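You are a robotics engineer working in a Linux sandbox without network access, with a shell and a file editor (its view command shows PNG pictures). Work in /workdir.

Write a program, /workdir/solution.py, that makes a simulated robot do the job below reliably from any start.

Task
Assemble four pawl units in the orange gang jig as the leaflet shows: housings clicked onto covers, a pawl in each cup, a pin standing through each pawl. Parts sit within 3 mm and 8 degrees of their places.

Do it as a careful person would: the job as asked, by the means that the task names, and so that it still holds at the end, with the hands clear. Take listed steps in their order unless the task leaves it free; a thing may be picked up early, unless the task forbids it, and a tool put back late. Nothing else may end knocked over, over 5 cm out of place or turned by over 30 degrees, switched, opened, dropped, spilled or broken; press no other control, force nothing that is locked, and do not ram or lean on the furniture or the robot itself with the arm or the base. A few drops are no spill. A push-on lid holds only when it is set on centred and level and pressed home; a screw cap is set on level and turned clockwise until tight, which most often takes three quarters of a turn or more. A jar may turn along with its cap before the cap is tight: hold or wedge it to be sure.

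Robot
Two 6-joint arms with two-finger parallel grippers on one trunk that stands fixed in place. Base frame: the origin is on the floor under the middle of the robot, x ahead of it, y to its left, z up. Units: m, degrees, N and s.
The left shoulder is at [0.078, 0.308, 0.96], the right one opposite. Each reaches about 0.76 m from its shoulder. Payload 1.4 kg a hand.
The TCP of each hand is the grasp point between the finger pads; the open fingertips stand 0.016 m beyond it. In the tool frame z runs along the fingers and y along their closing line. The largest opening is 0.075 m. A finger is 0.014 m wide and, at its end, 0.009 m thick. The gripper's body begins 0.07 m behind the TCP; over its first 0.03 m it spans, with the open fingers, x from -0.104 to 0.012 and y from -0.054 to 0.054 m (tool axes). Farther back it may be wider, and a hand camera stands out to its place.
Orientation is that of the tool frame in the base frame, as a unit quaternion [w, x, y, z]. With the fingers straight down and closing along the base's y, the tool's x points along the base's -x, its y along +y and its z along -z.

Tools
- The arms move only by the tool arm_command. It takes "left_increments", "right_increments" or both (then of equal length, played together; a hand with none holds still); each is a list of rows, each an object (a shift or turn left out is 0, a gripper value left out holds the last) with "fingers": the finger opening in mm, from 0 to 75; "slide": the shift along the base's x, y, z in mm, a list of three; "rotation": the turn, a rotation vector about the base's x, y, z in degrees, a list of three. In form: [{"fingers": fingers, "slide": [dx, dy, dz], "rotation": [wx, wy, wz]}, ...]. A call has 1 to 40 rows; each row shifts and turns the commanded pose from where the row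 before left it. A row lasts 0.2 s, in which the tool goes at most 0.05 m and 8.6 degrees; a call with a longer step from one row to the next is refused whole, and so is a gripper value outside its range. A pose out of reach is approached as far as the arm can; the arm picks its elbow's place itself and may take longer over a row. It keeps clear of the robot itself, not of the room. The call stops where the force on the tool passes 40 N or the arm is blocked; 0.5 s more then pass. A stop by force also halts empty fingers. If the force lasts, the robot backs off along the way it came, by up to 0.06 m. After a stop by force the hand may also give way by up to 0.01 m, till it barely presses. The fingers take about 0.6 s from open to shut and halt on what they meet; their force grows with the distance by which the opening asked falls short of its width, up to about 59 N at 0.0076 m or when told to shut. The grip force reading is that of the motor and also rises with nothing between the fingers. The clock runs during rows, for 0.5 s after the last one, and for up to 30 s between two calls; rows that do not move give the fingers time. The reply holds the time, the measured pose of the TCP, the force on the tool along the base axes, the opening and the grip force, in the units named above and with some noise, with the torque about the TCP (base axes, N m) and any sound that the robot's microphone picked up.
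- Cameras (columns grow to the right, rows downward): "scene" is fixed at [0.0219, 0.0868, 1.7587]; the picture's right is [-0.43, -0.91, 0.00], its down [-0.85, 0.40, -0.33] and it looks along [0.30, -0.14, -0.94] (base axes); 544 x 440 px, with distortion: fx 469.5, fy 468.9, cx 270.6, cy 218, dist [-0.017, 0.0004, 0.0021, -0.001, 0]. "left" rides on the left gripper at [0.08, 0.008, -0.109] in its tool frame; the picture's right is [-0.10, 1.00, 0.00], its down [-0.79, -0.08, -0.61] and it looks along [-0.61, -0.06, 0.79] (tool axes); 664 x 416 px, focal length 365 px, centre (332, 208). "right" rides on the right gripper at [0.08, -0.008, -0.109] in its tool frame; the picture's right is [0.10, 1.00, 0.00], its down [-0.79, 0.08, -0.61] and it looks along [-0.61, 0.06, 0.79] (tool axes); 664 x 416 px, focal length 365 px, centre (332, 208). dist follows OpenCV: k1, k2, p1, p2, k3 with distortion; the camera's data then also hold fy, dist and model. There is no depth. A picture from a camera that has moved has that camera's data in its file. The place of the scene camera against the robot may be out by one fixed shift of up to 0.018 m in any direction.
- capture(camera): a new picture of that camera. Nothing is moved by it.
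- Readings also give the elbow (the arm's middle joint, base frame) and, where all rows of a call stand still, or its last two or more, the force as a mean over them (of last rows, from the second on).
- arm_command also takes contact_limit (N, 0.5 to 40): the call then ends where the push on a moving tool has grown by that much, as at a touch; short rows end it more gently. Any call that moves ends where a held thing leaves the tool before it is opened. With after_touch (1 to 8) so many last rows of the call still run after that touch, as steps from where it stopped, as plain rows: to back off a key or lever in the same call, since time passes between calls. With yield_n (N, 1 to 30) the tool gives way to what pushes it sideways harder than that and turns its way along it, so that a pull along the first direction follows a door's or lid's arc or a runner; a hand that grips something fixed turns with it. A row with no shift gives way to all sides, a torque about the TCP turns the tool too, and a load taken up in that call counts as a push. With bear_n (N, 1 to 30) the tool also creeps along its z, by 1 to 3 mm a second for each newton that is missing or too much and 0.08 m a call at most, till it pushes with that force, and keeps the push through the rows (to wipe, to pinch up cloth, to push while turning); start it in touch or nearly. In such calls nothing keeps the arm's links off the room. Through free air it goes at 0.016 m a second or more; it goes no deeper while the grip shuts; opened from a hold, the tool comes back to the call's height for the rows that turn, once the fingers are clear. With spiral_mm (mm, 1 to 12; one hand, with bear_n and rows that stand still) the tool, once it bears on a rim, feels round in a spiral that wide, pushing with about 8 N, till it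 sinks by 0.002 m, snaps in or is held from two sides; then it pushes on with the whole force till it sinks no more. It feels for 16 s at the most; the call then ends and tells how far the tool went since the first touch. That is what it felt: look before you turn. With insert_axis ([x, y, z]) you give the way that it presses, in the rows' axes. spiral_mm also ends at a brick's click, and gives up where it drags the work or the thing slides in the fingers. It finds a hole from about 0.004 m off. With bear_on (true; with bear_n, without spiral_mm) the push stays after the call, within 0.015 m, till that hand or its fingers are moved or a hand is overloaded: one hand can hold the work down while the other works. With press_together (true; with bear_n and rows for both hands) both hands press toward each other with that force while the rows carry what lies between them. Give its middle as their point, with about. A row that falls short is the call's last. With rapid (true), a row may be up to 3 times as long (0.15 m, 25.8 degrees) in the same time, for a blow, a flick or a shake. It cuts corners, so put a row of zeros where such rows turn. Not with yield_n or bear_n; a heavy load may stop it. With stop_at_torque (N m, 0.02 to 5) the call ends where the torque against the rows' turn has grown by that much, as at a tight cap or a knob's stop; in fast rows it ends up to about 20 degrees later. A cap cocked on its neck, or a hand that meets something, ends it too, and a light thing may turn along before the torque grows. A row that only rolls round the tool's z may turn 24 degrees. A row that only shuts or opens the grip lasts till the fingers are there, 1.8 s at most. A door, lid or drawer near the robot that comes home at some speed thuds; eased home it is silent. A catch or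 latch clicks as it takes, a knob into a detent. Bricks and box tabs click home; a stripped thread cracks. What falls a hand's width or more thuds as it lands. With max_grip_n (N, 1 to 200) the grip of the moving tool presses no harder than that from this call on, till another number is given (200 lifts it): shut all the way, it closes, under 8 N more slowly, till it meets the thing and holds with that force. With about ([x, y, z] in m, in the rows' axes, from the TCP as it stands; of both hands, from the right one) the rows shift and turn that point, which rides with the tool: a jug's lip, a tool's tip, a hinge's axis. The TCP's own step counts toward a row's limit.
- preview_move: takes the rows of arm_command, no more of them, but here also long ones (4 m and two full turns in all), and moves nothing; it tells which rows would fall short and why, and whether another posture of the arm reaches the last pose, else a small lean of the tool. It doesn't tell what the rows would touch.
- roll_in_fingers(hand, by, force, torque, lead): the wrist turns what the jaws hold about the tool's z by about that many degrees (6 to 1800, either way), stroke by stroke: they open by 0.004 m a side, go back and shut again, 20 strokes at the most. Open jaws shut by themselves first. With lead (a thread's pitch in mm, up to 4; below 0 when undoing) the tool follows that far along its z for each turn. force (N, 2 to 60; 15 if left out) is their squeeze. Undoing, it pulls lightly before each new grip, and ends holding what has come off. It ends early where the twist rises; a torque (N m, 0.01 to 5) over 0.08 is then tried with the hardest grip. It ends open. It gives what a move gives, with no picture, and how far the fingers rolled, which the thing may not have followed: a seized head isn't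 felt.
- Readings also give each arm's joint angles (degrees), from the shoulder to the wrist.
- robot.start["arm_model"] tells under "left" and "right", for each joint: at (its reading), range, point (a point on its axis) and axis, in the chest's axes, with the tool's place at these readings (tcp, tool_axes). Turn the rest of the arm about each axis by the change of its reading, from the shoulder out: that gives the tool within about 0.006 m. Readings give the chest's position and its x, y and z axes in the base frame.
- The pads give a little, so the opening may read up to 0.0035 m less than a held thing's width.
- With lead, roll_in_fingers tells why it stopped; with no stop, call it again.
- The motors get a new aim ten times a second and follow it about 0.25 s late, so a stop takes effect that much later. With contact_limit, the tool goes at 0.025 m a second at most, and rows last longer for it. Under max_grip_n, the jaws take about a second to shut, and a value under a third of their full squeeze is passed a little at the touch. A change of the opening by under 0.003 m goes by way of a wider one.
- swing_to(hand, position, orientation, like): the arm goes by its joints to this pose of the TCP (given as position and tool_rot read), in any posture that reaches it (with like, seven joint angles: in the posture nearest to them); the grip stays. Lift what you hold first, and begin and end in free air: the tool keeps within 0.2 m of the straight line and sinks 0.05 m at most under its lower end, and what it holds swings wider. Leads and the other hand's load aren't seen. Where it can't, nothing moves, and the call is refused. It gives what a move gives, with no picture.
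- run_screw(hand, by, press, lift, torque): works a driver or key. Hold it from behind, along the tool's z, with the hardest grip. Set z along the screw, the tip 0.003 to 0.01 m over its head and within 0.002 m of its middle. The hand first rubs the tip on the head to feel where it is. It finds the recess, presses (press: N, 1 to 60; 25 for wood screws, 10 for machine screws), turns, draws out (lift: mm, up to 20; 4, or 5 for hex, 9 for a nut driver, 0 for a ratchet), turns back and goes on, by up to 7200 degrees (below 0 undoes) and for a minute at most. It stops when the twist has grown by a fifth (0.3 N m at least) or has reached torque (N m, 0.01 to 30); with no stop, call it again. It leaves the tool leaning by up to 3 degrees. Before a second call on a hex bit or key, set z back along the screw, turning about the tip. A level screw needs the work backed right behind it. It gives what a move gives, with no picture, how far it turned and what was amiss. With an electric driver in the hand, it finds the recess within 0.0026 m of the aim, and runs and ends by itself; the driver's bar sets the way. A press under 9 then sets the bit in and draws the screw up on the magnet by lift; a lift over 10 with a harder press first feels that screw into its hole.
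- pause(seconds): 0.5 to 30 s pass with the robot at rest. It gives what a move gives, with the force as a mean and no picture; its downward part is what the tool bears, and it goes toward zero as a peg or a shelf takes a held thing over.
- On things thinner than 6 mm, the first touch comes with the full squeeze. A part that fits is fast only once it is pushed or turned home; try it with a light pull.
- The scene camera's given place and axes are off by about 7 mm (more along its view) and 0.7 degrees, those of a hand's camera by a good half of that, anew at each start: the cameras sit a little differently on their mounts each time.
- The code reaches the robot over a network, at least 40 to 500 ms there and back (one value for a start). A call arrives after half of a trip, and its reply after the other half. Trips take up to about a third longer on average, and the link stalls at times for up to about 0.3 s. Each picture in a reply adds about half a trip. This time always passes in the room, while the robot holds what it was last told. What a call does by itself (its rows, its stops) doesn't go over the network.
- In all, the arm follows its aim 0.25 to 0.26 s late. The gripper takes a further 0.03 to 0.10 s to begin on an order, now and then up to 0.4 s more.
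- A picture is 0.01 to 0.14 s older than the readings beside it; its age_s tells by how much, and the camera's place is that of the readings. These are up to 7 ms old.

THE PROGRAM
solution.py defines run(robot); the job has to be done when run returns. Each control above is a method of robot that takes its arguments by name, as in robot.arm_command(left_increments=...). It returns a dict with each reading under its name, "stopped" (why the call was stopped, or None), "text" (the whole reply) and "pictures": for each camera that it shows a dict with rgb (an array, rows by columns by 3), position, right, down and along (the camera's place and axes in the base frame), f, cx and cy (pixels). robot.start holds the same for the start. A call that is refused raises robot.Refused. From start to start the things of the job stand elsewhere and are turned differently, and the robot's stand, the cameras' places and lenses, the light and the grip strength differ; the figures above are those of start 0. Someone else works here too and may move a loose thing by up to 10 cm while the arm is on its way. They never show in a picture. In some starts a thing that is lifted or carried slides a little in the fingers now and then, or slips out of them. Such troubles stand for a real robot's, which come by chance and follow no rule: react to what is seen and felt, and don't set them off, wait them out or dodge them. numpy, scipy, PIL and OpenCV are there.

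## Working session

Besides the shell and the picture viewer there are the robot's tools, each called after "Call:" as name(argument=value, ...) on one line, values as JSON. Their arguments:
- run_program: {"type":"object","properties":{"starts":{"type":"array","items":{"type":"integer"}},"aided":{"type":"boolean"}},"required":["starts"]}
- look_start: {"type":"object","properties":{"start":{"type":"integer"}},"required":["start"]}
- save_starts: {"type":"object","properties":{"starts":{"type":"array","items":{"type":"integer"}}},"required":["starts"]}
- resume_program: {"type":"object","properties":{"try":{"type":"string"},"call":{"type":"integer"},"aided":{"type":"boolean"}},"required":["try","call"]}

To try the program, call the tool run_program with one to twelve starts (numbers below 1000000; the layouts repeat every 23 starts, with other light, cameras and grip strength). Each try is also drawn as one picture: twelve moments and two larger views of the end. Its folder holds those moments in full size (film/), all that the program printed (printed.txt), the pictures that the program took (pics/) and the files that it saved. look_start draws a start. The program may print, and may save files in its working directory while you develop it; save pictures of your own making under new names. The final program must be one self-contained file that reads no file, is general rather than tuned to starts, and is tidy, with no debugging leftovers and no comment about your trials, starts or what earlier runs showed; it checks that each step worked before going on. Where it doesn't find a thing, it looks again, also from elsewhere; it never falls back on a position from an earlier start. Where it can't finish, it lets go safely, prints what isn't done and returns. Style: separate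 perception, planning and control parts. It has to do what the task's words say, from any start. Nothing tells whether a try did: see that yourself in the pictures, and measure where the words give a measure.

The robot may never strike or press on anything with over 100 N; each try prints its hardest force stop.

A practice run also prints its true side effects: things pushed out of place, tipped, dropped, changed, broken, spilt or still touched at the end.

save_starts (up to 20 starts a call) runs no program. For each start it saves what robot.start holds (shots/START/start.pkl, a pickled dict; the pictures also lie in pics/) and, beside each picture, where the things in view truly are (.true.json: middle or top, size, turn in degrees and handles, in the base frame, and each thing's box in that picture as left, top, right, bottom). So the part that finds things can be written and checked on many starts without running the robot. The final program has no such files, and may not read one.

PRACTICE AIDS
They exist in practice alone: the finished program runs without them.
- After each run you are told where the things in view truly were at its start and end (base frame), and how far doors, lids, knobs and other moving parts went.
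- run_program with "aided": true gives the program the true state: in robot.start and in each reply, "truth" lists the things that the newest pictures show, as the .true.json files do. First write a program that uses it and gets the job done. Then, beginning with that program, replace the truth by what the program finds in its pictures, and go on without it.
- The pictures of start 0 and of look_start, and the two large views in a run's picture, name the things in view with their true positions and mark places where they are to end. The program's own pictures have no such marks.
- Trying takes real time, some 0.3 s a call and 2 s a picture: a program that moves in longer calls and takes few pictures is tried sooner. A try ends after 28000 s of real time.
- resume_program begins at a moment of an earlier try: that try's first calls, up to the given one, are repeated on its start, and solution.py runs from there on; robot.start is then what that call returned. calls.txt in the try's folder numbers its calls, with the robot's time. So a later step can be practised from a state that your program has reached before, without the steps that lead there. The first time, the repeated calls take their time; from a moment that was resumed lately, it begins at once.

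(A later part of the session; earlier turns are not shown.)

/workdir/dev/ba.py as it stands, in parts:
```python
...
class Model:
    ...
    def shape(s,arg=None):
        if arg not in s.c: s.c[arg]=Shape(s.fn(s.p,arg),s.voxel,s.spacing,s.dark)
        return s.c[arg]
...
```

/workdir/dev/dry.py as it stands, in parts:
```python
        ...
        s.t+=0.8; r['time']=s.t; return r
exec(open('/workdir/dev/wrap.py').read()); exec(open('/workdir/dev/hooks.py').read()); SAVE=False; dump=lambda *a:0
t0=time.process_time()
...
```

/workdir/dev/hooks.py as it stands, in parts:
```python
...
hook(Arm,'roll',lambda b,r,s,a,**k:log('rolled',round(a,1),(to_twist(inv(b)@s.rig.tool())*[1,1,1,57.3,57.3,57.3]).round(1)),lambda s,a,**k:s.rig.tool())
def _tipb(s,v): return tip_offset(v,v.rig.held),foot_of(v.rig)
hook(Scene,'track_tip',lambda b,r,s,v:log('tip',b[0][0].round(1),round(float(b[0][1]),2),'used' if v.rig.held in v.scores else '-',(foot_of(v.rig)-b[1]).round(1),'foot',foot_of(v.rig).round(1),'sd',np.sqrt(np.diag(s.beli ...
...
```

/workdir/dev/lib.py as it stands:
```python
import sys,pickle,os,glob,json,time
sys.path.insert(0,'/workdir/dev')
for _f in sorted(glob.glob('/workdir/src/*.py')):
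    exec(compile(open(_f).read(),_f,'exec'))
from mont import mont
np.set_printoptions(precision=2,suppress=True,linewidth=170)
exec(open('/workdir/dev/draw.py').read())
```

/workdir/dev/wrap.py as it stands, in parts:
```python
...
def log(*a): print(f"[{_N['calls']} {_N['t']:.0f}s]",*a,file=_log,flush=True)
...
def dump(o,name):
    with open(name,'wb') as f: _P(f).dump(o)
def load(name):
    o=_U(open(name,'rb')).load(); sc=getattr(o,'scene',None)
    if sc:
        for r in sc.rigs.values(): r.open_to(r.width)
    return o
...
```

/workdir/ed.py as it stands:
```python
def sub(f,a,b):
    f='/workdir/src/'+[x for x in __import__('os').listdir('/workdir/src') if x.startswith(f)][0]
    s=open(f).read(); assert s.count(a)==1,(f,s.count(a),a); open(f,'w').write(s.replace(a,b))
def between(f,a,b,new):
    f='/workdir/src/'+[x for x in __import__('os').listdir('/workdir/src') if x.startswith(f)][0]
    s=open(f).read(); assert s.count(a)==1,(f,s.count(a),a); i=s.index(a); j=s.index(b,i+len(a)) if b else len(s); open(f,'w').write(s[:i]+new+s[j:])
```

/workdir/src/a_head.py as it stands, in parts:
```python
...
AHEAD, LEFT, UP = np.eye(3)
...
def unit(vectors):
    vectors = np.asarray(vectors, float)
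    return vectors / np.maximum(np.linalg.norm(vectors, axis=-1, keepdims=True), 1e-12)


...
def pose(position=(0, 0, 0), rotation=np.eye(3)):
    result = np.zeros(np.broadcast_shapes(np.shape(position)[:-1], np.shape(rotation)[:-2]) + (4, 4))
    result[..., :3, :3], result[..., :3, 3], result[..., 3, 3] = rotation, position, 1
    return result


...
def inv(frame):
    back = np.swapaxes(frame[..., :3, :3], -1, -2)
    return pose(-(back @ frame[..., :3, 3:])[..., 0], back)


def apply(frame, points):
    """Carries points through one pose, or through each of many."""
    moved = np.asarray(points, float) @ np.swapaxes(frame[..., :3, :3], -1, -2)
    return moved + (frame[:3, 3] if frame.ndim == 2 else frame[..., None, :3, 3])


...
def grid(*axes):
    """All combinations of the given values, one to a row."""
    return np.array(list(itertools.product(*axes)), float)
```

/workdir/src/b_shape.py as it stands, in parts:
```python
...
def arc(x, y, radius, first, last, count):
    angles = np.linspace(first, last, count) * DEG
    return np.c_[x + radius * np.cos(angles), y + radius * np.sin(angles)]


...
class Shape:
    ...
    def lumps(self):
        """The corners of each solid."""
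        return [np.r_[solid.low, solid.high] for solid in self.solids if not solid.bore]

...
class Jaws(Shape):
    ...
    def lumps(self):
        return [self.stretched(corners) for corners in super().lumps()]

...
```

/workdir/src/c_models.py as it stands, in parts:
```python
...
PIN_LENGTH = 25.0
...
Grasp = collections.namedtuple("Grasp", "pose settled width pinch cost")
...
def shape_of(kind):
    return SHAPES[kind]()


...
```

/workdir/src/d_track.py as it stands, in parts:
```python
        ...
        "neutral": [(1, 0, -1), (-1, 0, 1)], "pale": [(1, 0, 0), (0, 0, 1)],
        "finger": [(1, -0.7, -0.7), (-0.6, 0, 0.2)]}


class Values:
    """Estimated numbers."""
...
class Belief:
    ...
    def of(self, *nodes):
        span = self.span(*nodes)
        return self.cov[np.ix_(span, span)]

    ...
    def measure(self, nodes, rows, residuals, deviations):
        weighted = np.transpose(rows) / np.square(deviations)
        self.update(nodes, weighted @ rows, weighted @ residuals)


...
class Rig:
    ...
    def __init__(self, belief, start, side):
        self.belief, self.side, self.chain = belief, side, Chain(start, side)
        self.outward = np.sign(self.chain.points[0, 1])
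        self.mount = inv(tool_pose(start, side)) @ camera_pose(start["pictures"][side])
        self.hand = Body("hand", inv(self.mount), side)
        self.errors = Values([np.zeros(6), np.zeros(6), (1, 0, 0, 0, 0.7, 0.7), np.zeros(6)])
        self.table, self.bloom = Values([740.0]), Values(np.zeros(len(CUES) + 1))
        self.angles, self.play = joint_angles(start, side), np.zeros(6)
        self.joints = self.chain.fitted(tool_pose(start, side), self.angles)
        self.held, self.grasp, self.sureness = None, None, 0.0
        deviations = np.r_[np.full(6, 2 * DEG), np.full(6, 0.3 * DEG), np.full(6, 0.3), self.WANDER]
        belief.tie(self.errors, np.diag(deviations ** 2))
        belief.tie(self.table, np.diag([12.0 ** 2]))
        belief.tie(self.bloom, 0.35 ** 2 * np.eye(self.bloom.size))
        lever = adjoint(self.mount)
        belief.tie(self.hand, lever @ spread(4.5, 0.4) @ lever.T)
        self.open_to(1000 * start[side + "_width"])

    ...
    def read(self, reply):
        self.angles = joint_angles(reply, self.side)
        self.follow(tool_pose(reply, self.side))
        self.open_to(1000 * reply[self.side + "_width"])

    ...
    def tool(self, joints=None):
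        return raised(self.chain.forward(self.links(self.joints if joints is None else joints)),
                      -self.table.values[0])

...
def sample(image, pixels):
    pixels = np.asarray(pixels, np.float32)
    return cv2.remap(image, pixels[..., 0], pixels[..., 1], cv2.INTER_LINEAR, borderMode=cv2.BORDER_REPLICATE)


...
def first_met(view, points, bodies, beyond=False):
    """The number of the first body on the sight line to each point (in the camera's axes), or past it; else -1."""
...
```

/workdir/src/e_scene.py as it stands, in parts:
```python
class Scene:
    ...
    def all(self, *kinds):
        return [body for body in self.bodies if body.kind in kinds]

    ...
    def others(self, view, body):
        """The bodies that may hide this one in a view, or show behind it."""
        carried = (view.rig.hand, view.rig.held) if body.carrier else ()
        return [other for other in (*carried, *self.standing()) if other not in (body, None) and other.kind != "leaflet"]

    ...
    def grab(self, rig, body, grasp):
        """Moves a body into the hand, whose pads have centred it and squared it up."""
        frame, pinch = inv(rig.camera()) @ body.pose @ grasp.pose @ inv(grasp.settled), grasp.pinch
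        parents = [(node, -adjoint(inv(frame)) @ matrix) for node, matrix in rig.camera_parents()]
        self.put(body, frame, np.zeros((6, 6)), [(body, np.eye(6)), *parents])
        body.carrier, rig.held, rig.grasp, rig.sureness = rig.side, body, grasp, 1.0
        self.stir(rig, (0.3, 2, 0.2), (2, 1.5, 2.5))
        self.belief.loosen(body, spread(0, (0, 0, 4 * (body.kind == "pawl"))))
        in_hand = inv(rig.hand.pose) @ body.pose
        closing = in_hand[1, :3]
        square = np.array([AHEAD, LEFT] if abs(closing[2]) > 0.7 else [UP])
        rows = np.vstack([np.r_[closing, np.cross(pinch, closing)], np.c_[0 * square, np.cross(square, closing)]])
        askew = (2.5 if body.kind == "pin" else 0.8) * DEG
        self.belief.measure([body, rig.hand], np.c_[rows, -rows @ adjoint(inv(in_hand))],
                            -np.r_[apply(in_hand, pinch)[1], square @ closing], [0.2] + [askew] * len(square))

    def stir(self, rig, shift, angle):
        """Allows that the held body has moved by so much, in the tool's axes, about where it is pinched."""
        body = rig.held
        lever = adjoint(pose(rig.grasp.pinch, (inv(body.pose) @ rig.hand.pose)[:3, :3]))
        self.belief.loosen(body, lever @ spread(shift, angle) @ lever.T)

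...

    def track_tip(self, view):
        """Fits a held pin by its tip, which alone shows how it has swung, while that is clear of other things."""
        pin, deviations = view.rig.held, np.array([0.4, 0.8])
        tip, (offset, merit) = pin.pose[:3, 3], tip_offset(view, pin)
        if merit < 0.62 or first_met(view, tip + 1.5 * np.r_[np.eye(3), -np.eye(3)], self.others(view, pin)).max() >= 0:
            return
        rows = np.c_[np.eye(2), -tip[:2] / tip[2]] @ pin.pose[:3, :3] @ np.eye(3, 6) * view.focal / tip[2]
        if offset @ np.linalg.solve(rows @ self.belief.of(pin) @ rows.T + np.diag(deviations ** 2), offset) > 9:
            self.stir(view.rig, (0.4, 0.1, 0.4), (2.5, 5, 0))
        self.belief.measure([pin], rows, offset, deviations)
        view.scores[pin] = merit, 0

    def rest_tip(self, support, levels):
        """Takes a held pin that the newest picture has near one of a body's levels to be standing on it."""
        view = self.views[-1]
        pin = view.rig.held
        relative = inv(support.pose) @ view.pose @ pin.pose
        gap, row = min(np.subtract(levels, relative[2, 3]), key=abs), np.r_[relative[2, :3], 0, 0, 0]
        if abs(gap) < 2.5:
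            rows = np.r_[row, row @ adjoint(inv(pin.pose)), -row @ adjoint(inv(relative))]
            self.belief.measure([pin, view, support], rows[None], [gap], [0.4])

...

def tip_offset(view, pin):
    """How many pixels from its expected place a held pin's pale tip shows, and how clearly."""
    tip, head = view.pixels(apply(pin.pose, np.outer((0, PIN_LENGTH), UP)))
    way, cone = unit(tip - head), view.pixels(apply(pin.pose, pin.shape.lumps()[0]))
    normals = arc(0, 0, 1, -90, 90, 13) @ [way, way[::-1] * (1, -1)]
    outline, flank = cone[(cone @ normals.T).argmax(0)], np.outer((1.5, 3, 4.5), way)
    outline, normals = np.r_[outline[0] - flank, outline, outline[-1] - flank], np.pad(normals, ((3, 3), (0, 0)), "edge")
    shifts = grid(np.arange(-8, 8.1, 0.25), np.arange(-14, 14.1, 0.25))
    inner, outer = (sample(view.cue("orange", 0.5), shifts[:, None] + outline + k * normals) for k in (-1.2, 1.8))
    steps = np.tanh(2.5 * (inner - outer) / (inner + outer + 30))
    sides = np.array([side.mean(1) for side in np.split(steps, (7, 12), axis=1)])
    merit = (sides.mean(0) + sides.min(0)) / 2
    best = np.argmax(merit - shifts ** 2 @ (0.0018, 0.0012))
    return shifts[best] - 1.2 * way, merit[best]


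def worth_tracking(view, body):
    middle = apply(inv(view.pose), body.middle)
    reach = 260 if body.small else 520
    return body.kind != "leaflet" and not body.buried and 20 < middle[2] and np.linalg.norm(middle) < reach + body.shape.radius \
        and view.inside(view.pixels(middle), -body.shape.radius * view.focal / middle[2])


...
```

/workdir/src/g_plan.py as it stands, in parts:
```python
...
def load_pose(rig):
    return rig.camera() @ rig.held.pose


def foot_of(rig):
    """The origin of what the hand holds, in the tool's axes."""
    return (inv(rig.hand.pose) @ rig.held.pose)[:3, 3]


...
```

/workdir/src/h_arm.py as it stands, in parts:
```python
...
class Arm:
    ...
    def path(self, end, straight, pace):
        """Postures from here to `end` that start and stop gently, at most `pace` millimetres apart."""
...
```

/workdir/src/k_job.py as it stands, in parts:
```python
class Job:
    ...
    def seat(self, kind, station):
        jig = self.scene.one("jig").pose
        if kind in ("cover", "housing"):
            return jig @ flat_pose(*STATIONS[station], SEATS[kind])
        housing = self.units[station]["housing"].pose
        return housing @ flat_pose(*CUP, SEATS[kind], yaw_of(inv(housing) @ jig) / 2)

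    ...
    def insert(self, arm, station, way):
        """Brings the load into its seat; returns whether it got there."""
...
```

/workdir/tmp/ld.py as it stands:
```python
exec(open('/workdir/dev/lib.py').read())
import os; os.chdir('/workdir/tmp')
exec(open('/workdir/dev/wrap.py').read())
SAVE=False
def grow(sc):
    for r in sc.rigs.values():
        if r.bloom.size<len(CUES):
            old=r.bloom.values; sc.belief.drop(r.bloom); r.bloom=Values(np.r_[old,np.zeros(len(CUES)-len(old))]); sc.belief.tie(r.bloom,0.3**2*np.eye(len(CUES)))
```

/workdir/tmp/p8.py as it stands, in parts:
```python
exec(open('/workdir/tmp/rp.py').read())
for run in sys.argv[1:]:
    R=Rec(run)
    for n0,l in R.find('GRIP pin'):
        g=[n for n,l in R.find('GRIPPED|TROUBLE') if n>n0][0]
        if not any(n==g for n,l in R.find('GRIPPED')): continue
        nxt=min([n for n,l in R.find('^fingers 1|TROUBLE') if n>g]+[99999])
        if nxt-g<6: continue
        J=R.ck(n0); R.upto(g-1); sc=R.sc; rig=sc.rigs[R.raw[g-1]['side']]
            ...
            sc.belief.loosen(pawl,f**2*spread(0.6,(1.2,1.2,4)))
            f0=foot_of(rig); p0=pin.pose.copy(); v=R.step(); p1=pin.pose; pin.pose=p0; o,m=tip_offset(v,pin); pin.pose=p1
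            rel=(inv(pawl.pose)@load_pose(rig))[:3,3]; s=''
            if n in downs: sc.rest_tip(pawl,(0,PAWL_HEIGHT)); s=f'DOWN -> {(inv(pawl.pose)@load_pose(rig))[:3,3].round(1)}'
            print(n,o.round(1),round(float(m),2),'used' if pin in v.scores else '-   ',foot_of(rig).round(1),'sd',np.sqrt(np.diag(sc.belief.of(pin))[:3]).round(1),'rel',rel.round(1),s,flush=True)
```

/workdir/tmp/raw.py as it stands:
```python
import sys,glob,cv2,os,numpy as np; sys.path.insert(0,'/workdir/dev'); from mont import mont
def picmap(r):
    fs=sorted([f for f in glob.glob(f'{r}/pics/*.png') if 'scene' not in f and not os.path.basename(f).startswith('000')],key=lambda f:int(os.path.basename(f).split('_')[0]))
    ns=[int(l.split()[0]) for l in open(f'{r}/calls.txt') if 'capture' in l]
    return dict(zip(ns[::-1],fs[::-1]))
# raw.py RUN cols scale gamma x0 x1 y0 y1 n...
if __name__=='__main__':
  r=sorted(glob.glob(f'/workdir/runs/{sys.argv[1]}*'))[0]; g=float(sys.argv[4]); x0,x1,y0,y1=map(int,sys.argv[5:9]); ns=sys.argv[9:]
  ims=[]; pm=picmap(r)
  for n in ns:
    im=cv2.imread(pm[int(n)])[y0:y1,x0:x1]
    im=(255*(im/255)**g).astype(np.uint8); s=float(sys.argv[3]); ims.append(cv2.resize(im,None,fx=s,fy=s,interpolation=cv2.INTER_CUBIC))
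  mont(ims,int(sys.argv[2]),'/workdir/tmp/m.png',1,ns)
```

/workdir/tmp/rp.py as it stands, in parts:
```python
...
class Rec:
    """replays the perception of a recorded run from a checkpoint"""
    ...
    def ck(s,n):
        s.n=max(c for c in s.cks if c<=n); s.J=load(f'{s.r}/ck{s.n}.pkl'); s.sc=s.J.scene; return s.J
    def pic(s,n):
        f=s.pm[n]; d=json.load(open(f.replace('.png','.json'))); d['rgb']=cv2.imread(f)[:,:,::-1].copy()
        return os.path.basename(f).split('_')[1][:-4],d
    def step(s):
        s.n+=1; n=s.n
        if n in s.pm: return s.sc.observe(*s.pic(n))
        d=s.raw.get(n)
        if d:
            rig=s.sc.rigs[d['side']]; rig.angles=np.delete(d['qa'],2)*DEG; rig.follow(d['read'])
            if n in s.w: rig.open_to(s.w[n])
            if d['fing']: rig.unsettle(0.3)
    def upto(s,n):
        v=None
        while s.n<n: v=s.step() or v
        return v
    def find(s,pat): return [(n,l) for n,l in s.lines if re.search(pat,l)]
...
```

View /workdir/tmp/m.png

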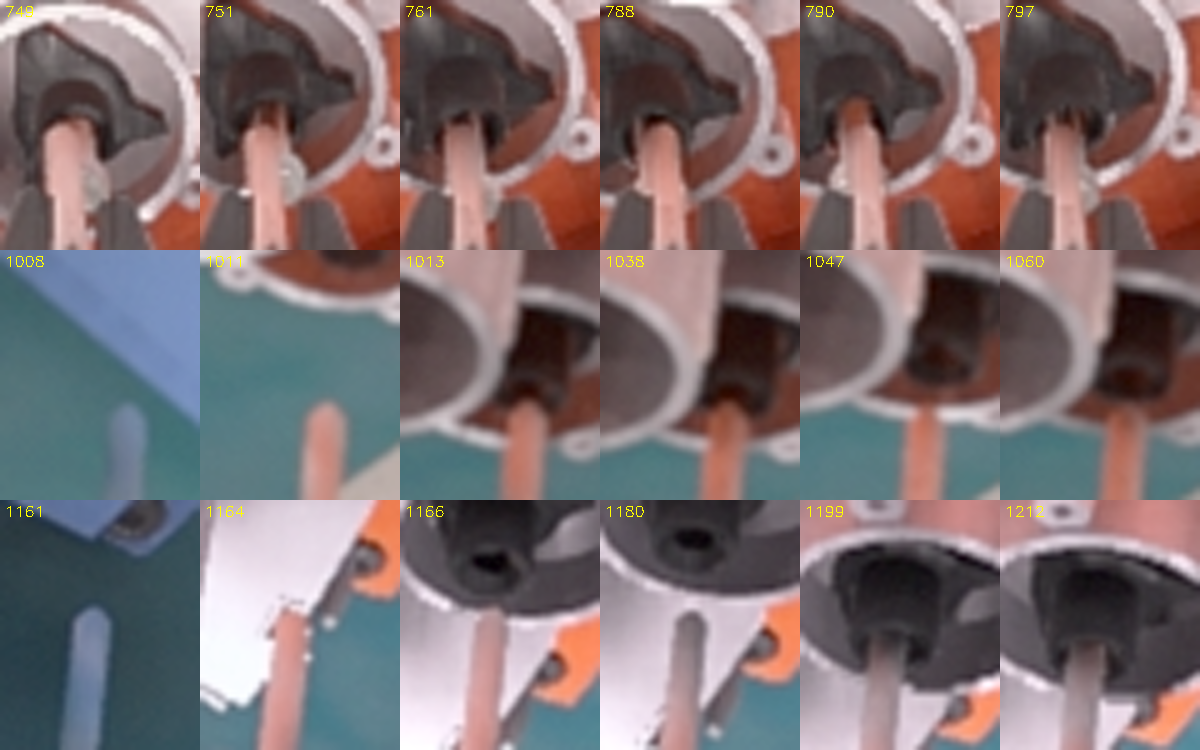

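```bash
cd /workdir; export OMP_NUM_THREADS=1 OPENBLAS_NUM_THREADS=1; cat > tmp/p9.py <<'EOF'
exec(open('/workdir/tmp/rp.py').read())
out=[]
for run in sys.argv[1:]:
    R=Rec(run)
    for n0,l in R.find('GRIP pin'):
        g=[n for n,l in R.find('GRIPPED|TROUBLE') if n>n0][0]
        if not any(n==g for n,l in R.find('GRIPPED')): continue
        nxt=min([n for n,l in R.find('^fingers 1|TROUBLE') if n>g]+[99999])
        if nxt-g<6 or g==875 and '112' in run: continue
        J=R.ck(n0); R.upto(g-1); sc=R.sc; rig=sc.rigs[R.raw[g-1]['side']]
        tip=apply(rig.tool(),10*UP); pin=min(sc.all('pin'),key=lambda p:np.linalg.norm(p.middle-tip))
        rel=inv(pin.pose)@rig.tool()
        sc.grab(rig,pin,Grasp(rel,rel,4.92,np.array([0,0,24.]),0))
        d=dict(run=run,g=g,lean=l.split()[-1],pics=[],files=[],free=[],f=R.pic(g)[1]['f'],down=[])
        downs=[n for n,l in R.find('^DOWN')]
        for n in sorted(n for n in R.pm if g<=n<nxt)[:16]:
            R.upto(n-1); v=R.step()
            if n==g: d['pose']=pin.pose.copy()
            d['pics'].append(n); d['files'].append(R.pm[n]); d['down'].append(n in downs)
            d['free'].append(first_met(v,pin.pose[:3,3]+1.5*np.r_[np.eye(3),-np.eye(3)],sc.others(v,pin)).max()<0)
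        out.append(d)
pickle.dump(out,open(f'/workdir/tmp/p9_{sys.argv[1]}.pkl','wb'))
EOF
(python3 tmp/p9.py 036_start94 036_start96 &  python3 tmp/p9.py 036_start110 036_start112; wait)
cat > tmp/p10.py <<'EOF'
exec(open('/workdir/tmp/ld.py').read())
D=sum([pickle.load(open(f,'rb')) for f in sorted(glob.glob('/workdir/tmp/p9_*.pkl'))],[])
C=float(os.environ.get('C',0.03)); FL=eval(os.environ.get('FL','(1.5,3,5,7,9,11)')); W=float(os.environ.get('W',1.5))
shifts=grid(np.arange(-8,8.1,0.25),np.arange(-14,14.1,0.25))
def merit_map(rgb,px,frame):
    tip,head=px(apply(frame,np.outer((0,PIN_LENGTH),UP)))
    way,cone=unit(tip-head),px(apply(frame,shape_of('pin').lumps()[0]))
    normals=arc(0,0,1,-90,90,9)@[way,way[::-1]*(1,-1)]
    outline,flank=cone[(cone@normals.T).argmax(0)],np.outer(FL,way); k=len(FL)
    outline,normals=np.r_[outline[0]-flank,outline,outline[-1]-flank],np.pad(normals,((k,k),(0,0)),'edge')
    gain=1-np.clip((tip-outline)@way,0,99)/np.linalg.norm(tip-head)
    im=np.log(cv2.GaussianBlur(rgb,(0,0),0.6)+25)
    P=shifts[:,None]*gain[:,None]+outline
    prof=[sample(im,P+j*normals) for j in np.array([-2.25,-0.75,0.75,2.25])*W/1.5]
    a,b,c=np.linalg.norm(np.diff(prof,axis=0),axis=-1)
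    s=(b-(a+c)/2)/(b+(a+c)/2+C)
    sides=np.array([x.mean(1) for x in np.split(s,(k+2,k+7),axis=1)])
    return (sides.mean(0)+sides.min(0))/2
for d in D:
    ev=0; row=[]; px=lambda q:q[...,:2]/q[...,2:]*d['f']+(331.5,207.5); w=0
    for n,f,free in list(zip(d['pics'],d['files'],d['free']))[:13]:
        if not free: continue
        m=merit_map(cv2.imread(f)[:,:,::-1].astype(np.float32),px,d['pose']); pr=shifts**2@(0.0006,0.0004)
        ev=0.75*ev+m; w=0.75*w+1; b=np.argmax(m-pr); e=np.argmax(ev-pr)
        row.append(f'{n}:({shifts[b,0]:.1f},{shifts[b,1]:.1f}){m[b]:.2f}>({shifts[e,0]:.1f},{shifts[e,1]:.1f}){ev[e]:.2f}')
    print(d['run'][9:],d['lean'],' '.join(row[:9]))
EOF
python3 tmp/p10.py
```

```text
110 16 646:(0.5,1.2)0.41>(0.5,1.2)0.41 650:(0.5,1.8)0.38>(0.5,1.8)0.68 652:(0.5,0.8)0.37>(0.5,1.2)0.83 654:(0.2,1.0)0.33>(0.5,1.2)0.93 659:(0.2,1.5)0.37>(0.5,1.2)1.06 674:(0.2,1.0)0.40>(0.2,1.2)1.18 676:(0.2,0.5)0.32>(0.2,1.2)1.19 686:(0.2,1.2)0.37>(0.2,1.2)1.26 705:(0.0,2.0)0.45>(0.2,1.2)1.32
110 0 1033:(-1.8,-2.8)0.23>(-1.8,-2.8)0.23 1035:(-3.0,-0.8)0.34>(-1.0,14.0)0.44 1037:(-3.5,-0.5)0.31>(-1.0,14.0)0.55
110 0 1065:(-1.2,1.8)0.38>(-1.2,1.8)0.38 1068:(-1.0,-2.0)0.32>(-1.0,2.0)0.51 1070:(-1.0,1.0)0.36>(-1.0,1.5)0.71 1075:(-1.0,1.0)0.30>(-1.0,1.5)0.81
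110 24 1137:(0.8,0.2)0.37>(0.8,0.2)0.37 1140:(0.5,-0.2)0.30>(0.8,-0.2)0.56 1142:(0.8,-0.2)0.38>(0.8,-0.2)0.81 1144:(0.8,-0.2)0.39>(0.8,-0.2)0.99 1150:(0.5,-0.2)0.38>(0.8,-0.2)1.11 1155:(0.8,-0.2)0.37>(0.8,-0.2)1.20 1158:(0.8,-0.2)0.36>(0.8,-0.2)1.26
110 32 1206:(-0.2,0.0)0.39>(-0.2,0.0)0.39 1209:(-0.2,-0.2)0.23>(-0.2,0.0)0.52 1211:(-0.2,-3.8)0.27>(-0.5,-0.2)0.62 1213:(-0.5,0.0)0.24>(-0.5,0.0)0.71 1230:(-1.2,-3.5)0.24>(-0.8,-0.5)0.68 1251:(-0.2,0.0)0.27>(-0.5,-0.2)0.77 1258:(-0.5,-2.0)0.20>(-0.5,0.5)0.63 1278:(-0.8,1.2)0.21>(-0.8,0.8)0.63 1280:(-0.2,0.0)0.24>(-0.5,0.5)0.63
112 8 648:(3.2,0.5)0.13>(3.2,0.5)0.13 651:(3.2,0.5)0.30>(3.2,0.5)0.39 653:(3.2,-0.2)0.41>(3.2,0.2)0.70 655:(3.5,0.5)0.38>(3.5,0.2)0.87 661:(3.5,-0.2)0.43>(3.5,0.0)1.05
112 8 783:(-0.2,-0.8)0.40>(-0.2,-0.8)0.40 786:(-0.2,-0.8)0.43>(-0.2,-0.8)0.73 788:(-0.5,-0.8)0.44>(-0.2,-0.8)0.99 794:(-0.5,-1.5)0.29>(-0.2,-1.0)1.01
112 24 1161:(3.0,0.5)0.41>(3.0,0.5)0.41 1164:(3.2,-1.5)0.27>(3.0,1.2)0.44 1166:(2.8,0.8)0.45>(3.0,1.0)0.75 1180:(2.5,1.8)0.47>(2.8,1.2)0.97
94 0 618:(-2.2,0.2)0.23>(-2.2,0.2)0.23 621:(-3.5,-5.0)0.39>(-3.2,-0.5)0.46 623:(-3.5,-3.0)0.36>(-3.2,-0.2)0.69 625:(-3.2,-0.8)0.37>(-3.2,-0.5)0.87 630:(-3.2,-0.8)0.37>(-3.2,-0.5)1.02 640:(-3.2,-0.8)0.33>(-3.2,-0.5)1.09
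94 0 744:(-0.5,0.8)0.16>(-0.5,0.8)0.16 747:(-1.5,-0.2)0.25>(-1.2,0.0)0.25 749:(-2.8,-1.2)0.33>(-2.5,-1.0)0.42 751:(-3.2,-0.8)0.19>(-2.8,-1.0)0.45 759:(-3.5,-6.0)0.17>(-2.8,-0.8)0.41 761:(-1.8,-4.0)0.25>(-0.5,12.8)0.47 788:(-0.5,8.2)0.15>(-0.5,12.5)0.46 790:(-1.5,12.8)0.23>(-0.5,12.5)0.53 797:(-0.5,12.5)0.24>(-0.5,12.5)0.64
94 0 1179:(-0.5,-0.2)0.47>(-0.5,-0.2)0.47 1182:(-0.5,-0.5)0.35>(-0.5,-0.5)0.70 1184:(-1.0,-0.2)0.36>(-0.5,-0.2)0.85 1186:(-0.5,-2.0)0.44>(-0.5,0.0)0.87 1196:(-0.5,2.2)0.27>(0.0,0.2)0.41 1198:(-0.2,10.5)0.31>(-0.2,10.5)0.56 1205:(-1.0,-7.5)0.29>(-0.5,0.0)0.57 1216:(-0.5,-0.2)0.32>(-0.5,0.0)0.74 1219:(-0.8,-0.5)0.33>(-0.5,0.0)0.88
94 0 1327:(0.0,0.2)0.17>(0.0,0.2)0.17 1330:(-1.2,-0.2)0.32>(-0.5,0.5)0.29 1332:(-1.5,-0.8)0.42>(-1.5,-0.5)0.58 1336:(-1.8,-1.0)0.40>(-1.5,-0.5)0.80
94 0 1412:(2.0,0.0)0.37>(2.0,0.0)0.37 1415:(1.8,-3.8)0.34>(1.8,-0.5)0.51 1417:(1.8,-0.5)0.44>(1.8,-0.5)0.82 1422:(1.5,-0.5)0.41>(1.8,-0.5)1.01 1425:(1.5,-0.5)0.46>(1.5,-0.5)1.19
96 8 634:(2.5,4.2)0.15>(2.5,4.2)0.15 638:(-2.5,-1.8)0.09>(-7.0,4.5)0.14 640:(3.2,-1.8)0.23>(3.5,-1.5)0.27 661:(3.8,-2.0)0.18>(3.5,-1.8)0.37 664:(3.8,-1.2)0.18>(3.5,-1.5)0.44 666:(3.8,-1.8)0.17>(3.8,-1.5)0.50 714:(3.5,0.0)0.18>(3.8,-1.0)0.48
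96 0 850:(1.5,-0.2)0.29>(1.5,-0.2)0.29 853:(1.5,0.0)0.29>(1.5,0.0)0.51 855:(1.2,-1.5)0.27>(1.5,-0.2)0.56 857:(1.5,-1.2)0.28>(1.5,-0.8)0.63 862:(1.8,-1.2)0.28>(1.5,-0.8)0.72
96 8 937:(4.8,-4.2)0.13>(4.8,-4.2)0.13 940:(2.2,-1.0)0.25>(2.2,-1.0)0.26 942:(2.2,-2.0)0.20>(2.2,-2.0)0.39 947:(2.2,-2.2)0.24>(2.2,-2.0)0.53
96 24 1008:(2.5,0.5)0.21>(2.5,0.5)0.21 1011:(1.8,0.2)0.18>(1.8,0.5)0.30 1013:(2.0,-4.0)0.27>(1.8,0.0)0.42 1047:(0.2,-3.8)0.14>(1.8,0.2)0.42 1060:(-0.5,-1.0)0.12>(2.0,0.2)0.37
```

```bash
cd /workdir; cat > tmp/e2.py <<'EOF'
import sys; sys.path.insert(0,'/workdir')
from ed import *
between('e_', '    def track_tip(self, view):', '    def rest_tip', '''    def track_tip(self, view):
        """Fits a held pin by its tip, which alone shows how it has swung, while that is clear of other things."""
        rig, pin, deviations = view.rig, view.rig.held, np.array([0.5, 0.8])
        tip = pin.pose[:3, 3]
        if first_met(view, tip + 1.5 * np.r_[np.eye(3), -np.eye(3)], self.others(view, pin)).max() >= 0:
            return
        rig.sightings = [view, *rig.sightings[:4]]
        offset, merit = tip_offset(rig.sightings, pin)
        if merit > 0.4 and len(rig.sightings) > 1:
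            rows = np.c_[np.eye(2), -tip[:2] / tip[2]] @ pin.pose[:3, :3] @ np.eye(3, 6) * view.focal / tip[2]
            if offset @ np.linalg.solve(rows @ self.belief.of(pin) @ rows.T + np.diag(deviations ** 2), offset) > 9:
                self.stir(rig, (0.4, 0.1, 0.4), (2.5, 5, 0))
            self.belief.measure([pin], rows, offset, deviations)
            view.scores[pin] = merit, 0

''')
between('e_', 'def tip_offset(view, pin):', 'def worth_tracking', '''def tip_offset(views, pin):
    """How many pixels from its expected place a held pin's tip shows, and how clearly.

    The pin mirrors whatever is near, so its outline is sought as any change of colour that stays in
    one place through several views, newest first.
    """
    tip, head = views[0].pixels(apply(pin.pose, np.outer((0, PIN_LENGTH), UP)))
    way, cone = unit(tip - head), views[0].pixels(apply(pin.pose, pin.shape.lumps()[0]))
    normals = arc(0, 0, 1, -90, 90, 9) @ [way, way[::-1] * (1, -1)]
    outline, flank = cone[(cone @ normals.T).argmax(0)], np.outer((1.5, 3, 5, 7, 9), way)
    outline = np.r_[outline[0] - flank, outline, outline[-1] - flank]
    normals = np.pad(normals, ((len(flank), len(flank)), (0, 0)), "edge")
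    shifts, merit = grid(np.arange(-8, 8.1, 0.25), np.arange(-9, 9.1, 0.25)), 0
    pixels = outline + shifts[:, None] * ((outline - head) @ way / np.linalg.norm(tip - head))[:, None]
    for age, view in enumerate(views):
        colours = np.log(cv2.GaussianBlur(view.rgb, (0, 0), 0.6) + 25)
        profile = [sample(colours, pixels + k * normals) for k in (-2.25, -0.75, 0.75, 2.25)]
        inside, across, outside = np.linalg.norm(np.diff(profile, axis=0), axis=-1)
        sharpness = (2 * across - inside - outside) / (2 * across + inside + outside + 0.06)
        sides = np.array([side.mean(1) for side in np.split(sharpness, (7, 12), axis=1)])
        merit += 0.75 ** age * (sides.mean(0) + sides.min(0)) / 2
    best = np.argmax(merit - shifts ** 2 @ (0.001, 0.0015))
    return shifts[best] - TIP_BLOOM * way, merit[best]


''')
sub('e_', '''        body.carrier, rig.held, rig.grasp, rig.sureness = rig.side, body, grasp, 1.0
''', '''        body.carrier, rig.held, rig.grasp, rig.sureness, rig.sightings = rig.side, body, grasp, 1.0, []
''')
sub('d_', 'self.held, self.grasp, self.sureness = None, None, 0.0', 'self.held, self.grasp, self.sureness, self.sightings = None, None, 0.0, []')
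sub('d_', '''        "finger": [(1, -0.7, -0.7), (-0.6, 0, 0.2)]}
''', '''        "finger": [(1, -0.7, -0.7), (-0.6, 0, 0.2)]}
# By how many pixels a pin looks longer than it is.
TIP_BLOOM = 0.0
''')
EOF
python3 tmp/e2.py; python3 - <<'EOF'
s=open('/workdir/tmp/p8.py').read()
s=s.replace("o,m=tip_offset(v,pin)","o,m=tip_offset(rig.sightings or [v],pin)").replace("[:16]:","[:9]:")
s=s.replace("rel=(inv(pawl.pose)@load_pose(rig))[:3,3]; s=''","st=[k for k,u in enumerate(J.units) if u.get('pawl') is pawl][0]; hd=rig.tool()[:2,:2]; hd=hd/np.linalg.norm(hd,axis=0); d=(load_pose(rig)-J.seat('pin',st))[:3,3]; rel=np.r_[d[:2]@hd,d[2]]; s=''")
s=s.replace("'rel',rel.round(1),s","'toolxy-seat',rel.round(1),'hub',((load_pose(rig)[:2,3]-apply(pawl.pose,6*UP)[:2])@hd).round(1),s").replace("[:9]:","[:12]:")
s=s.replace("if nxt-g<6: continue","if nxt-g<6 or g in(875,1177,1031): continue")
open('/workdir/tmp/p8.py','w').write(s)
s=open('/workdir/dev/hooks.py').read()
s=s.replace("def _tipb(s,v): return tip_offset(v,v.rig.held),foot_of(v.rig)","def _tipb(s,v): return tip_offset([v]+v.rig.sightings[:4],v.rig.held),foot_of(v.rig)")
open('/workdir/dev/hooks.py','w').write(s)
EOF
export OMP_NUM_THREADS=1 OPENBLAS_NUM_THREADS=1
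(python3 tmp/p8.py 036_start94 036_start96 > tmp/p8a.txt 2>&1 &  python3 tmp/p8.py 036_start110 036_start112 > tmp/p8b.txt 2>&1; wait); cat tmp/p8a.txt tmp/p8b.txt | sed -E 's/ +/ /g; s/\[ /[/g; s/sd \[[^]]*\]//' | grep "==\|used\|DOWN" | cut -c1-120 | head -150
```

```text
== 036_start94 616 ['1', '0'] [-0.24 -0.08 37.03]
621 [-3.2 0. ] 0.5 used [-0.9 -1.4 37.6]  toolxy-seat [6.2 -2.6 42.6] hub [6.2 -2.6] 
623 [-0.2 -0.2] 0.8 used [-0.8 -1.5 37.6]  toolxy-seat [6.3 -1. 21.9] hub [6.4 -1. ] 
625 [0. -0.2] 0.99 used [-0.8 -1.5 37.6]  toolxy-seat [2.5 -0.1 22. ] hub [2.6 -0. ] 
630 [0. -0.2] 1.16 used [-0.7 -1.5 37.6]  toolxy-seat [2. 1.1 20.4] hub [2.1 1.3] 
640 [0. -0.2] 1.22 used [-0.7 -1.5 37.6]  toolxy-seat [-1.2 0.1 17.7] hub [-1.2 0.2] 
656 [0. -0.2] 1.22 - [-0.7 -1.5 37.6]  toolxy-seat [-0.8 -0.3 9. ] hub [0. 0.2] DOWN -> [-0.1 -0.2 3.7]
679 [0. -0.2] 1.22 - [-0.7 -1.5 37.6]  toolxy-seat [-0.6 0.3 -0.8] hub [0.2 0.1] DOWN -> [0.1 -0.2 -6.2]
== 036_start94 742 ['0', '0'] [-0.27 -0.08 36.5 ]
749 [-2.5 -0.8] 0.44 used [-0.1 -1.1 37. ]  toolxy-seat [3.2 -1.6 20.7] hub [3.3 -1.5] 
751 [-0.5 -0.2] 0.46 used [-0.1 -1.2 37. ]  toolxy-seat [1.7 -0.5 21.7] hub [2.1 -0.6] 
759 [-0.2 0. ] 0.49 used [-0.1 -1.3 37. ]  toolxy-seat [-0.6 1.1 18. ] hub [-0.1 0.9] 
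777 [0. 0.] 0.36 - [0.1 -1.3 36.4]  toolxy-seat [0.3 0.1 13.3] hub [1.7 -0. ] DOWN -> [1.5 -0.8 9.2]
815 [-7.5 4.8] 0.19 - [0.2 -1.3 36.3]  toolxy-seat [0.4 -0.7 13.7] hub [1.9 -0.3] DOWN -> [1.8 -0.5 9.4]
== 036_start94 1325 ['0', '0'] [0.27 -0. 36.67]
1332 [-1.5 -0.5] 0.57 used [0.5 -0.7 37.3]  toolxy-seat [2.6 -1.8 18.9] hub [3.3 -2.2] 
1336 [0. -0.2] 0.84 used [0.6 -0.7 37.3]  toolxy-seat [-1.3 0.2 18.4] hub [-0.6 -0.2] 
1355 [0. 0.] 0.85 - [0.6 -0.7 37.3]  toolxy-seat [-1.3 0.6 9.8] hub [-0.1 -0. ] DOWN -> [0. -0.1 4.9]
1389 [0. 0.] 0.85 - [0.6 -0.7 37.3]  toolxy-seat [-0.6 -0.6 -1.1] hub [0.3 -0.8] DOWN -> [-0.8 -0. -6. ]
== 036_start94 1410 ['1', '0'] [-0.69 0.12 36.34]
1415 [1.8 -0.5] 0.53 used [-0.8 0.8 37.2]  toolxy-seat [3.7 -3.1 41.2] hub [3. -1.9] 
1417 [0.2 0. ] 0.81 used [-0.8 0.8 37.2]  toolxy-seat [4.3 -1.5 20.2] hub [3.7 -0.3] 
1422 [0. -0.2] 1.07 used [-0.8 0.8 37.2]  toolxy-seat [1.2 -0.7 18.3] hub [0.6 0.5] 
1425 [0. -0.2] 1.29 used [-0.7 0.8 37.2]  toolxy-seat [0.7 -1. 18.5] hub [0. 0.2] 
1449 [0. 0.] 1.28 - [-0.7 0.8 37.2]  toolxy-seat [0.3 -1.3 9.5] hub [0.1 -0.2] DOWN -> [0.2 -0.1 4.6]
1486 [0. 0.] 1.28 - [-0.7 0.8 37.2]  toolxy-seat [-0.4 -0.1 -0.1] hub [-1.2 0.8] DOWN -> [-0.7 1.2 -4.8]
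== 036_start96 632 ['8', '8'] [-3.08 0.06 33.53]
658 [3.5 -1.2] 0.33 - [-3.3 0.1 34.5]  toolxy-seat [9.5 3.2 9.9] hub [9.5 2.5] DOWN -> [7. -7. 5.]
661 [3.5 -1.5] 0.4 used [-2.5 1.5 34.6]  toolxy-seat [10.5 1. 12.9] hub [10.5 0.3] 
664 [-0.5 5.2] 0.43 used [-5. 1.5 34.3]  toolxy-seat [8.1 3.6 11.4] hub [8.2 2.9] 
681 [0. 0.2] 0.39 - [-5.4 1.5 34.7]  toolxy-seat [8.1 3.5 6.5] hub [8. 2.9] DOWN -> [5.5 -6.5 0.2]
702 [0. 0.] 0.37 - [-5.6 1.5 34.8]  toolxy-seat [7.9 2.7 6.3] hub [8. 2.1] DOWN -> [5.9 -5.8 0.1]
== 036_start96 848 ['0', '0'] [0.44 -0.03 37.01]
853 [1.5 0.2] 0.5 used [0.2 0.6 38.3]  toolxy-seat [1.7 -0. 41.5] hub [1.8 0. ] 
855 [0. -0.5] 0.54 used [0.3 0.6 38.3]  toolxy-seat [1.6 1. 22. ] hub [1.7 1.1] 
857 [0. -0.5] 0.61 used [0.4 0.6 38.3]  toolxy-seat [1.9 0.6 19.5] hub [2. 0.8] 
862 [0.2 -0.5] 0.68 used [0.5 0.6 38.3]  toolxy-seat [-1.1 -0.3 18.2] hub [-1. -0.2] 
875 [0. 0.] 0.69 - [0.5 0.6 38.3]  toolxy-seat [-1.2 -0.4 9.3] hub [-0.6 -0.2] DOWN -> [0.6 -0.2 4.2]
894 [0. 0.] 0.69 - [0.5 0.6 38.3]  toolxy-seat [-0.8 -0.2 -1.2] hub [-0.3 0.1] DOWN -> [0.1 0.1 -6.3]
== 036_start96 935 ['7', '8'] [-3.1 0.24 35.66]
942 [2.2 -1.8] 0.45 used [-2.4 1.2 38. ]  toolxy-seat [0.3 -0.8 20.6] hub [1.5 -0.5] 
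947 [0.2 -0.5] 0.63 used [-2.3 1.2 38. ]  toolxy-seat [-0.5 0.2 18.3] hub [0.7 0.6] 
964 [0. -0.2] 0.64 - [-2.3 1.2 38.1]  toolxy-seat [-1.1 0.5 8.9] hub [0.2 0.2] DOWN -> [0. -0.3 3.7]
982 [0. -0.2] 0.64 - [-2.3 1.2 38.1]  toolxy-seat [0.5 0.6 -1.5] hub [1.4 0.5] DOWN -> [0.8 -1.2 -6.5]
== 036_start96 1006 ['24', '24'] [9.07 0.08 33.25]
1013 [1.8 0. ] 0.43 used [10.8 0.8 34.5]  toolxy-seat [6.4 0.2 19.4] hub [5.7 -0.4] 
1038 [0.5 -0.5] 0.47 used [11. 0.8 34.5]  toolxy-seat [1. 0.9 15. ] hub [0.4 0.2] 
1047 [0.2 0.5] 0.45 used [10.9 0.9 34.5]  toolxy-seat [0.4 0.6 18.2] hub [-0.2 -0.2] 
1075 [0.2 0.2] 0.36 - [10.9 0.9 35.2]  toolxy-seat [1.4 2. 6.8] hub [0. 1.2] DOWN -> [-1.1 -0.7 0.5]
1115 [0.2 0.5] 0.37 - [10.9 0.9 35.2]  toolxy-seat [-0.7 1.2 -2.3] hub [-1.9 0.4] DOWN -> [-1.4 1.2 -7.5]
== 036_start110 644 ['16', '16'] [8.9 0.06 37.06]
650 [0.5 1.5] 0.67 used [8.3 0.3 37.8]  toolxy-seat [1.4 0.2 43. ] hub [1.5 -0.2] 
652 [0. 0.2] 0.82 used [8.2 0.3 37.9]  toolxy-seat [2.4 -0.5 18.7] hub [2.5 -0.9] 
654 [0. 0.] 0.94 used [8.2 0.3 37.9]  toolxy-seat [2. 0.3 18.7] hub [2.1 -0.1] 
659 [0. 0.] 1.08 used [8.2 0.3 37.9]  toolxy-seat [-2.8 0.5 17.3] hub [-2.7 0.2] 
670 [0. 0.] 1.08 - [8.2 0.3 37.6]  toolxy-seat [-4.6 2.7 13.9] hub [-3.9 1.4] DOWN -> [3.9 1.5 9.3]
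674 [-0.2 -0.5] 1.09 used [8.3 0.2 37.6]  toolxy-seat [-4.8 2.7 16.1] hub [-4. 1.1] 
676 [0. -0.2] 1.06 used [8.4 0.2 37.6]  toolxy-seat [2.1 2.1 19.3] hub [3. 0.4] 
686 [0. 0.] 1.07 used [8.4 0.2 37.5]  toolxy-seat [-4.1 1.6 17.3] hub [-3.1 -0.1] 
697 [0. 0.] 1.07 - [8.3 0.2 37.3]  toolxy-seat [-5.1 2.8 14.1] hub [-3.4 0.8] DOWN -> [3.3 1. 9.2]
705 [0. -0.5] 1.11 used [8.5 0.2 37.2]  toolxy-seat [-6. 3.4 18.7] hub [-4.3 1.3] 
== 036_start110 1063 ['4', '0'] [-0.32 0.07 38.53]
1068 [-1. 2.] 0.53 used [-1.2 -0.3 39.3]  toolxy-seat [0.8 2.4 40.7] hub [0.5 0.9] 
1070 [0. 0.] 0.71 used [-1.2 -0.3 39.3]  toolxy-seat [2.7 1.8 20.8] hub [2.4 0.2] 
1075 [0. -0.2] 0.8 used [-1.2 -0.3 39.3]  toolxy-seat [-0.6 1.4 17.9] hub [-0.9 -0.1] 
1084 [-0.2 -0.2] 0.81 - [-1.2 -0.3 39.3]  toolxy-seat [-0.6 0.7 9. ] hub [-0.9 -0.5] DOWN -> [0.2 -1. 4.1]
1099 [-0.2 -0.2] 0.81 - [-1.2 -0.3 39.3]  toolxy-seat [-1. 0.1 -1.4] hub [-1. -0.4] DOWN -> [0.3 -1. -6.3]
== 036_start110 1135 ['24', '24'] [8.13 -0.13 33.41]
1140 [0.8 -0.2] 0.57 used [9.5 0. 35.1]  toolxy-seat [4.4 -1.4 37. ] hub [4.8 -1.8] 
1142 [0. 0.] 0.8 used [9.5 0. 35.1]  toolxy-seat [5.9 -0.2 18.7] hub [6.3 -0.6] 
1144 [0. 0.] 0.98 used [9.5 0. 35.1]  toolxy-seat [5.6 -0.3 19.3] hub [6. -0.7] 
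1150 [0. -0.2] 1.11 used [9.6 0. 35.1]  toolxy-seat [0.2 -0.4 19.5] hub [0.6 -0.8] 
1155 [0. -0.2] 1.1 used [9.6 0. 35.1]  toolxy-seat [1.8 -0.1 18.6] hub [2.1 -0.5] 
1158 [0. 0.] 1.11 used [9.6 0. 35.1]  toolxy-seat [1.3 -0.2 18.3] hub [1.7 -0.6] 
1172 [0.2 -0.2] 1.11 - [9.6 0. 35.1]  toolxy-seat [1.2 -0.3 9.3] hub [1.4 -0.5] DOWN -> [-0.2 -1.5 4.9]
1181 [0.2 0. ] 1.11 - [9.6 0. 35.1]  toolxy-seat [0.2 -0.2 0.6] hub [0.6 0.1] DOWN -> [-0.4 -0.6 -4. ]
== 036_start110 1204 ['31', '32'] [13.18 0.01 33.38]
1209 [-0.2 -0.2] 0.52 used [12.6 -0.1 33.7]  toolxy-seat [4.5 -2.1 40.8] hub [5.3 -2.8] 
1211 [-0.2 -0.2] 0.62 used [12.6 -0.2 33.7]  toolxy-seat [5.3 -0.5 18.8] hub [6.1 -1.3] 
1213 [0. 0.2] 0.72 used [12.6 -0.2 33.7]  toolxy-seat [4.1 -0.8 18.5] hub [4.8 -1.6] 
1230 [-0.2 -0.2] 0.68 used [12.6 -0.2 33.7]  toolxy-seat [-3.5 -0.5 16.4] hub [-2.7 -1.2] 
1241 [-0.2 0. ] 0.68 - [12.5 -0.2 33.5]  toolxy-seat [-6.1 0.3 14.1] hub [-4.7 -0.8] DOWN -> [3.8 2.8 9.2]
1249 [-0.2 -0.2] 0.56 used [12.6 -0.3 33.4]  toolxy-seat [-6.2 -0.1 16.2] hub [-4.7 -1.1] 
1251 [0. -0.2] 0.62 used [12.6 -0.3 33.4]  toolxy-seat [5.1 -1.1 18.4] hub [6.7 -2.1] 
1258 [0. 0.5] 0.51 used [12.5 -0.3 33.4]  toolxy-seat [-3.5 -0.1 17. ] hub [-1.9 -1. ] 
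1272 [0. 0.2] 0.52 - [12.3 -0.3 33. ]  toolxy-seat [-4.7 0.3 13.4] hub [-2.3 -0.9] DOWN -> [2.1 1.1 9.1]
1278 [0. -0.5] 0.53 used [12.4 -0.3 33. ]  toolxy-seat [-4.8 0.7 16.7] hub [-2.2 -0.3] 
== 036_start112 646 ['8', '8'] [-4.09 0.29 37.87]
651 [3.2 0.2] 0.44 used [-4.3 1.6 38.5]  toolxy-seat [3.8 0.6 42.1] hub [4.3 0.8] 
653 [0.5 0. ] 0.79 used [-4.3 1.8 38.5]  toolxy-seat [1.1 1.1 21.8] hub [1.6 1.4] 
655 [0.2 0. ] 0.99 used [-4.3 1.8 38.5]  toolxy-seat [2.6 -0.5 22.1] hub [3.2 -0.3] 
661 [0.2 0. ] 1.18 used [-4.3 1.8 38.5]  toolxy-seat [0.4 0.1 19.2] hub [0.9 0.3] 
673 [0.2 0. ] 1.18 - [-4.3 1.8 38.5]  toolxy-seat [0.3 0.5 9.7] hub [0.4 0.5] DOWN -> [0.1 -0.6 4.9]
694 [0.2 0. ] 1.17 - [-4.3 1.8 38.6]  toolxy-seat [0.3 -0.1 -0.2] hub [0. 0.4] DOWN -> [-0.2 -0.3 -4.8]
== 036_start112 781 ['8', '8'] [-3.64 -0.01 37.94]
786 [-0.2 -0.8] 0.73 used [-2.9 -0.2 38.5]  toolxy-seat [3.1 0.4 40. ] hub [3.1 0.4] 
788 [0. 0.] 1.0 used [-2.9 -0.2 38.5]  toolxy-seat [2.6 0.1 21. ] hub [2.7 0.1] 
794 [0. -0.2] 0.98 used [-2.8 -0.2 38.5]  toolxy-seat [0.1 0.3 18.1] hub [0.2 0.3] 
810 [0. 0.] 0.98 - [-2.8 -0.2 38.5]  toolxy-seat [0.4 0.3 9.9] hub [0.4 0.3] DOWN -> [0.3 -0.3 5.1]
838 [0. 0.] 0.98 - [-2.8 -0.2 38.5]  toolxy-seat [0.3 -1.1 -0.7] hub [0.4 -0.2] DOWN -> [0.4 -0. -5.6]
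== 036_start112 1159 ['24', '24'] [10.88 0.06 34.63]
1164 [3. 1.2] 0.46 used [9.6 1.3 35.2]  toolxy-seat [5.2 -3. 40. ] hub [4.2 -0.1] 
1166 [0.2 0. ] 0.77 used [9.6 1.3 35.2]  toolxy-seat [4.6 -2.4 21.5] hub [3.5 0.6] 
1180 [0. 0.2] 1.0 used [9.5 1.3 35.2]  toolxy-seat [-2.1 -2.2 18.9] hub [-3.2 0.7] 
1199 [0. 0.] 1.0 - [9.5 1.3 35.2]  toolxy-seat [-1.2 -2.1 10.5] hub [-1.9 -0.1] DOWN -> [1.8 0.4 4.9]
1280 [0. 0.] 1.0 - [9.2 1.3 34.4]  toolxy-seat [-3.4 1.4 3.8] hub [-2.5 3.5] DOWN -> [1.4 4.1 -0.4]
```

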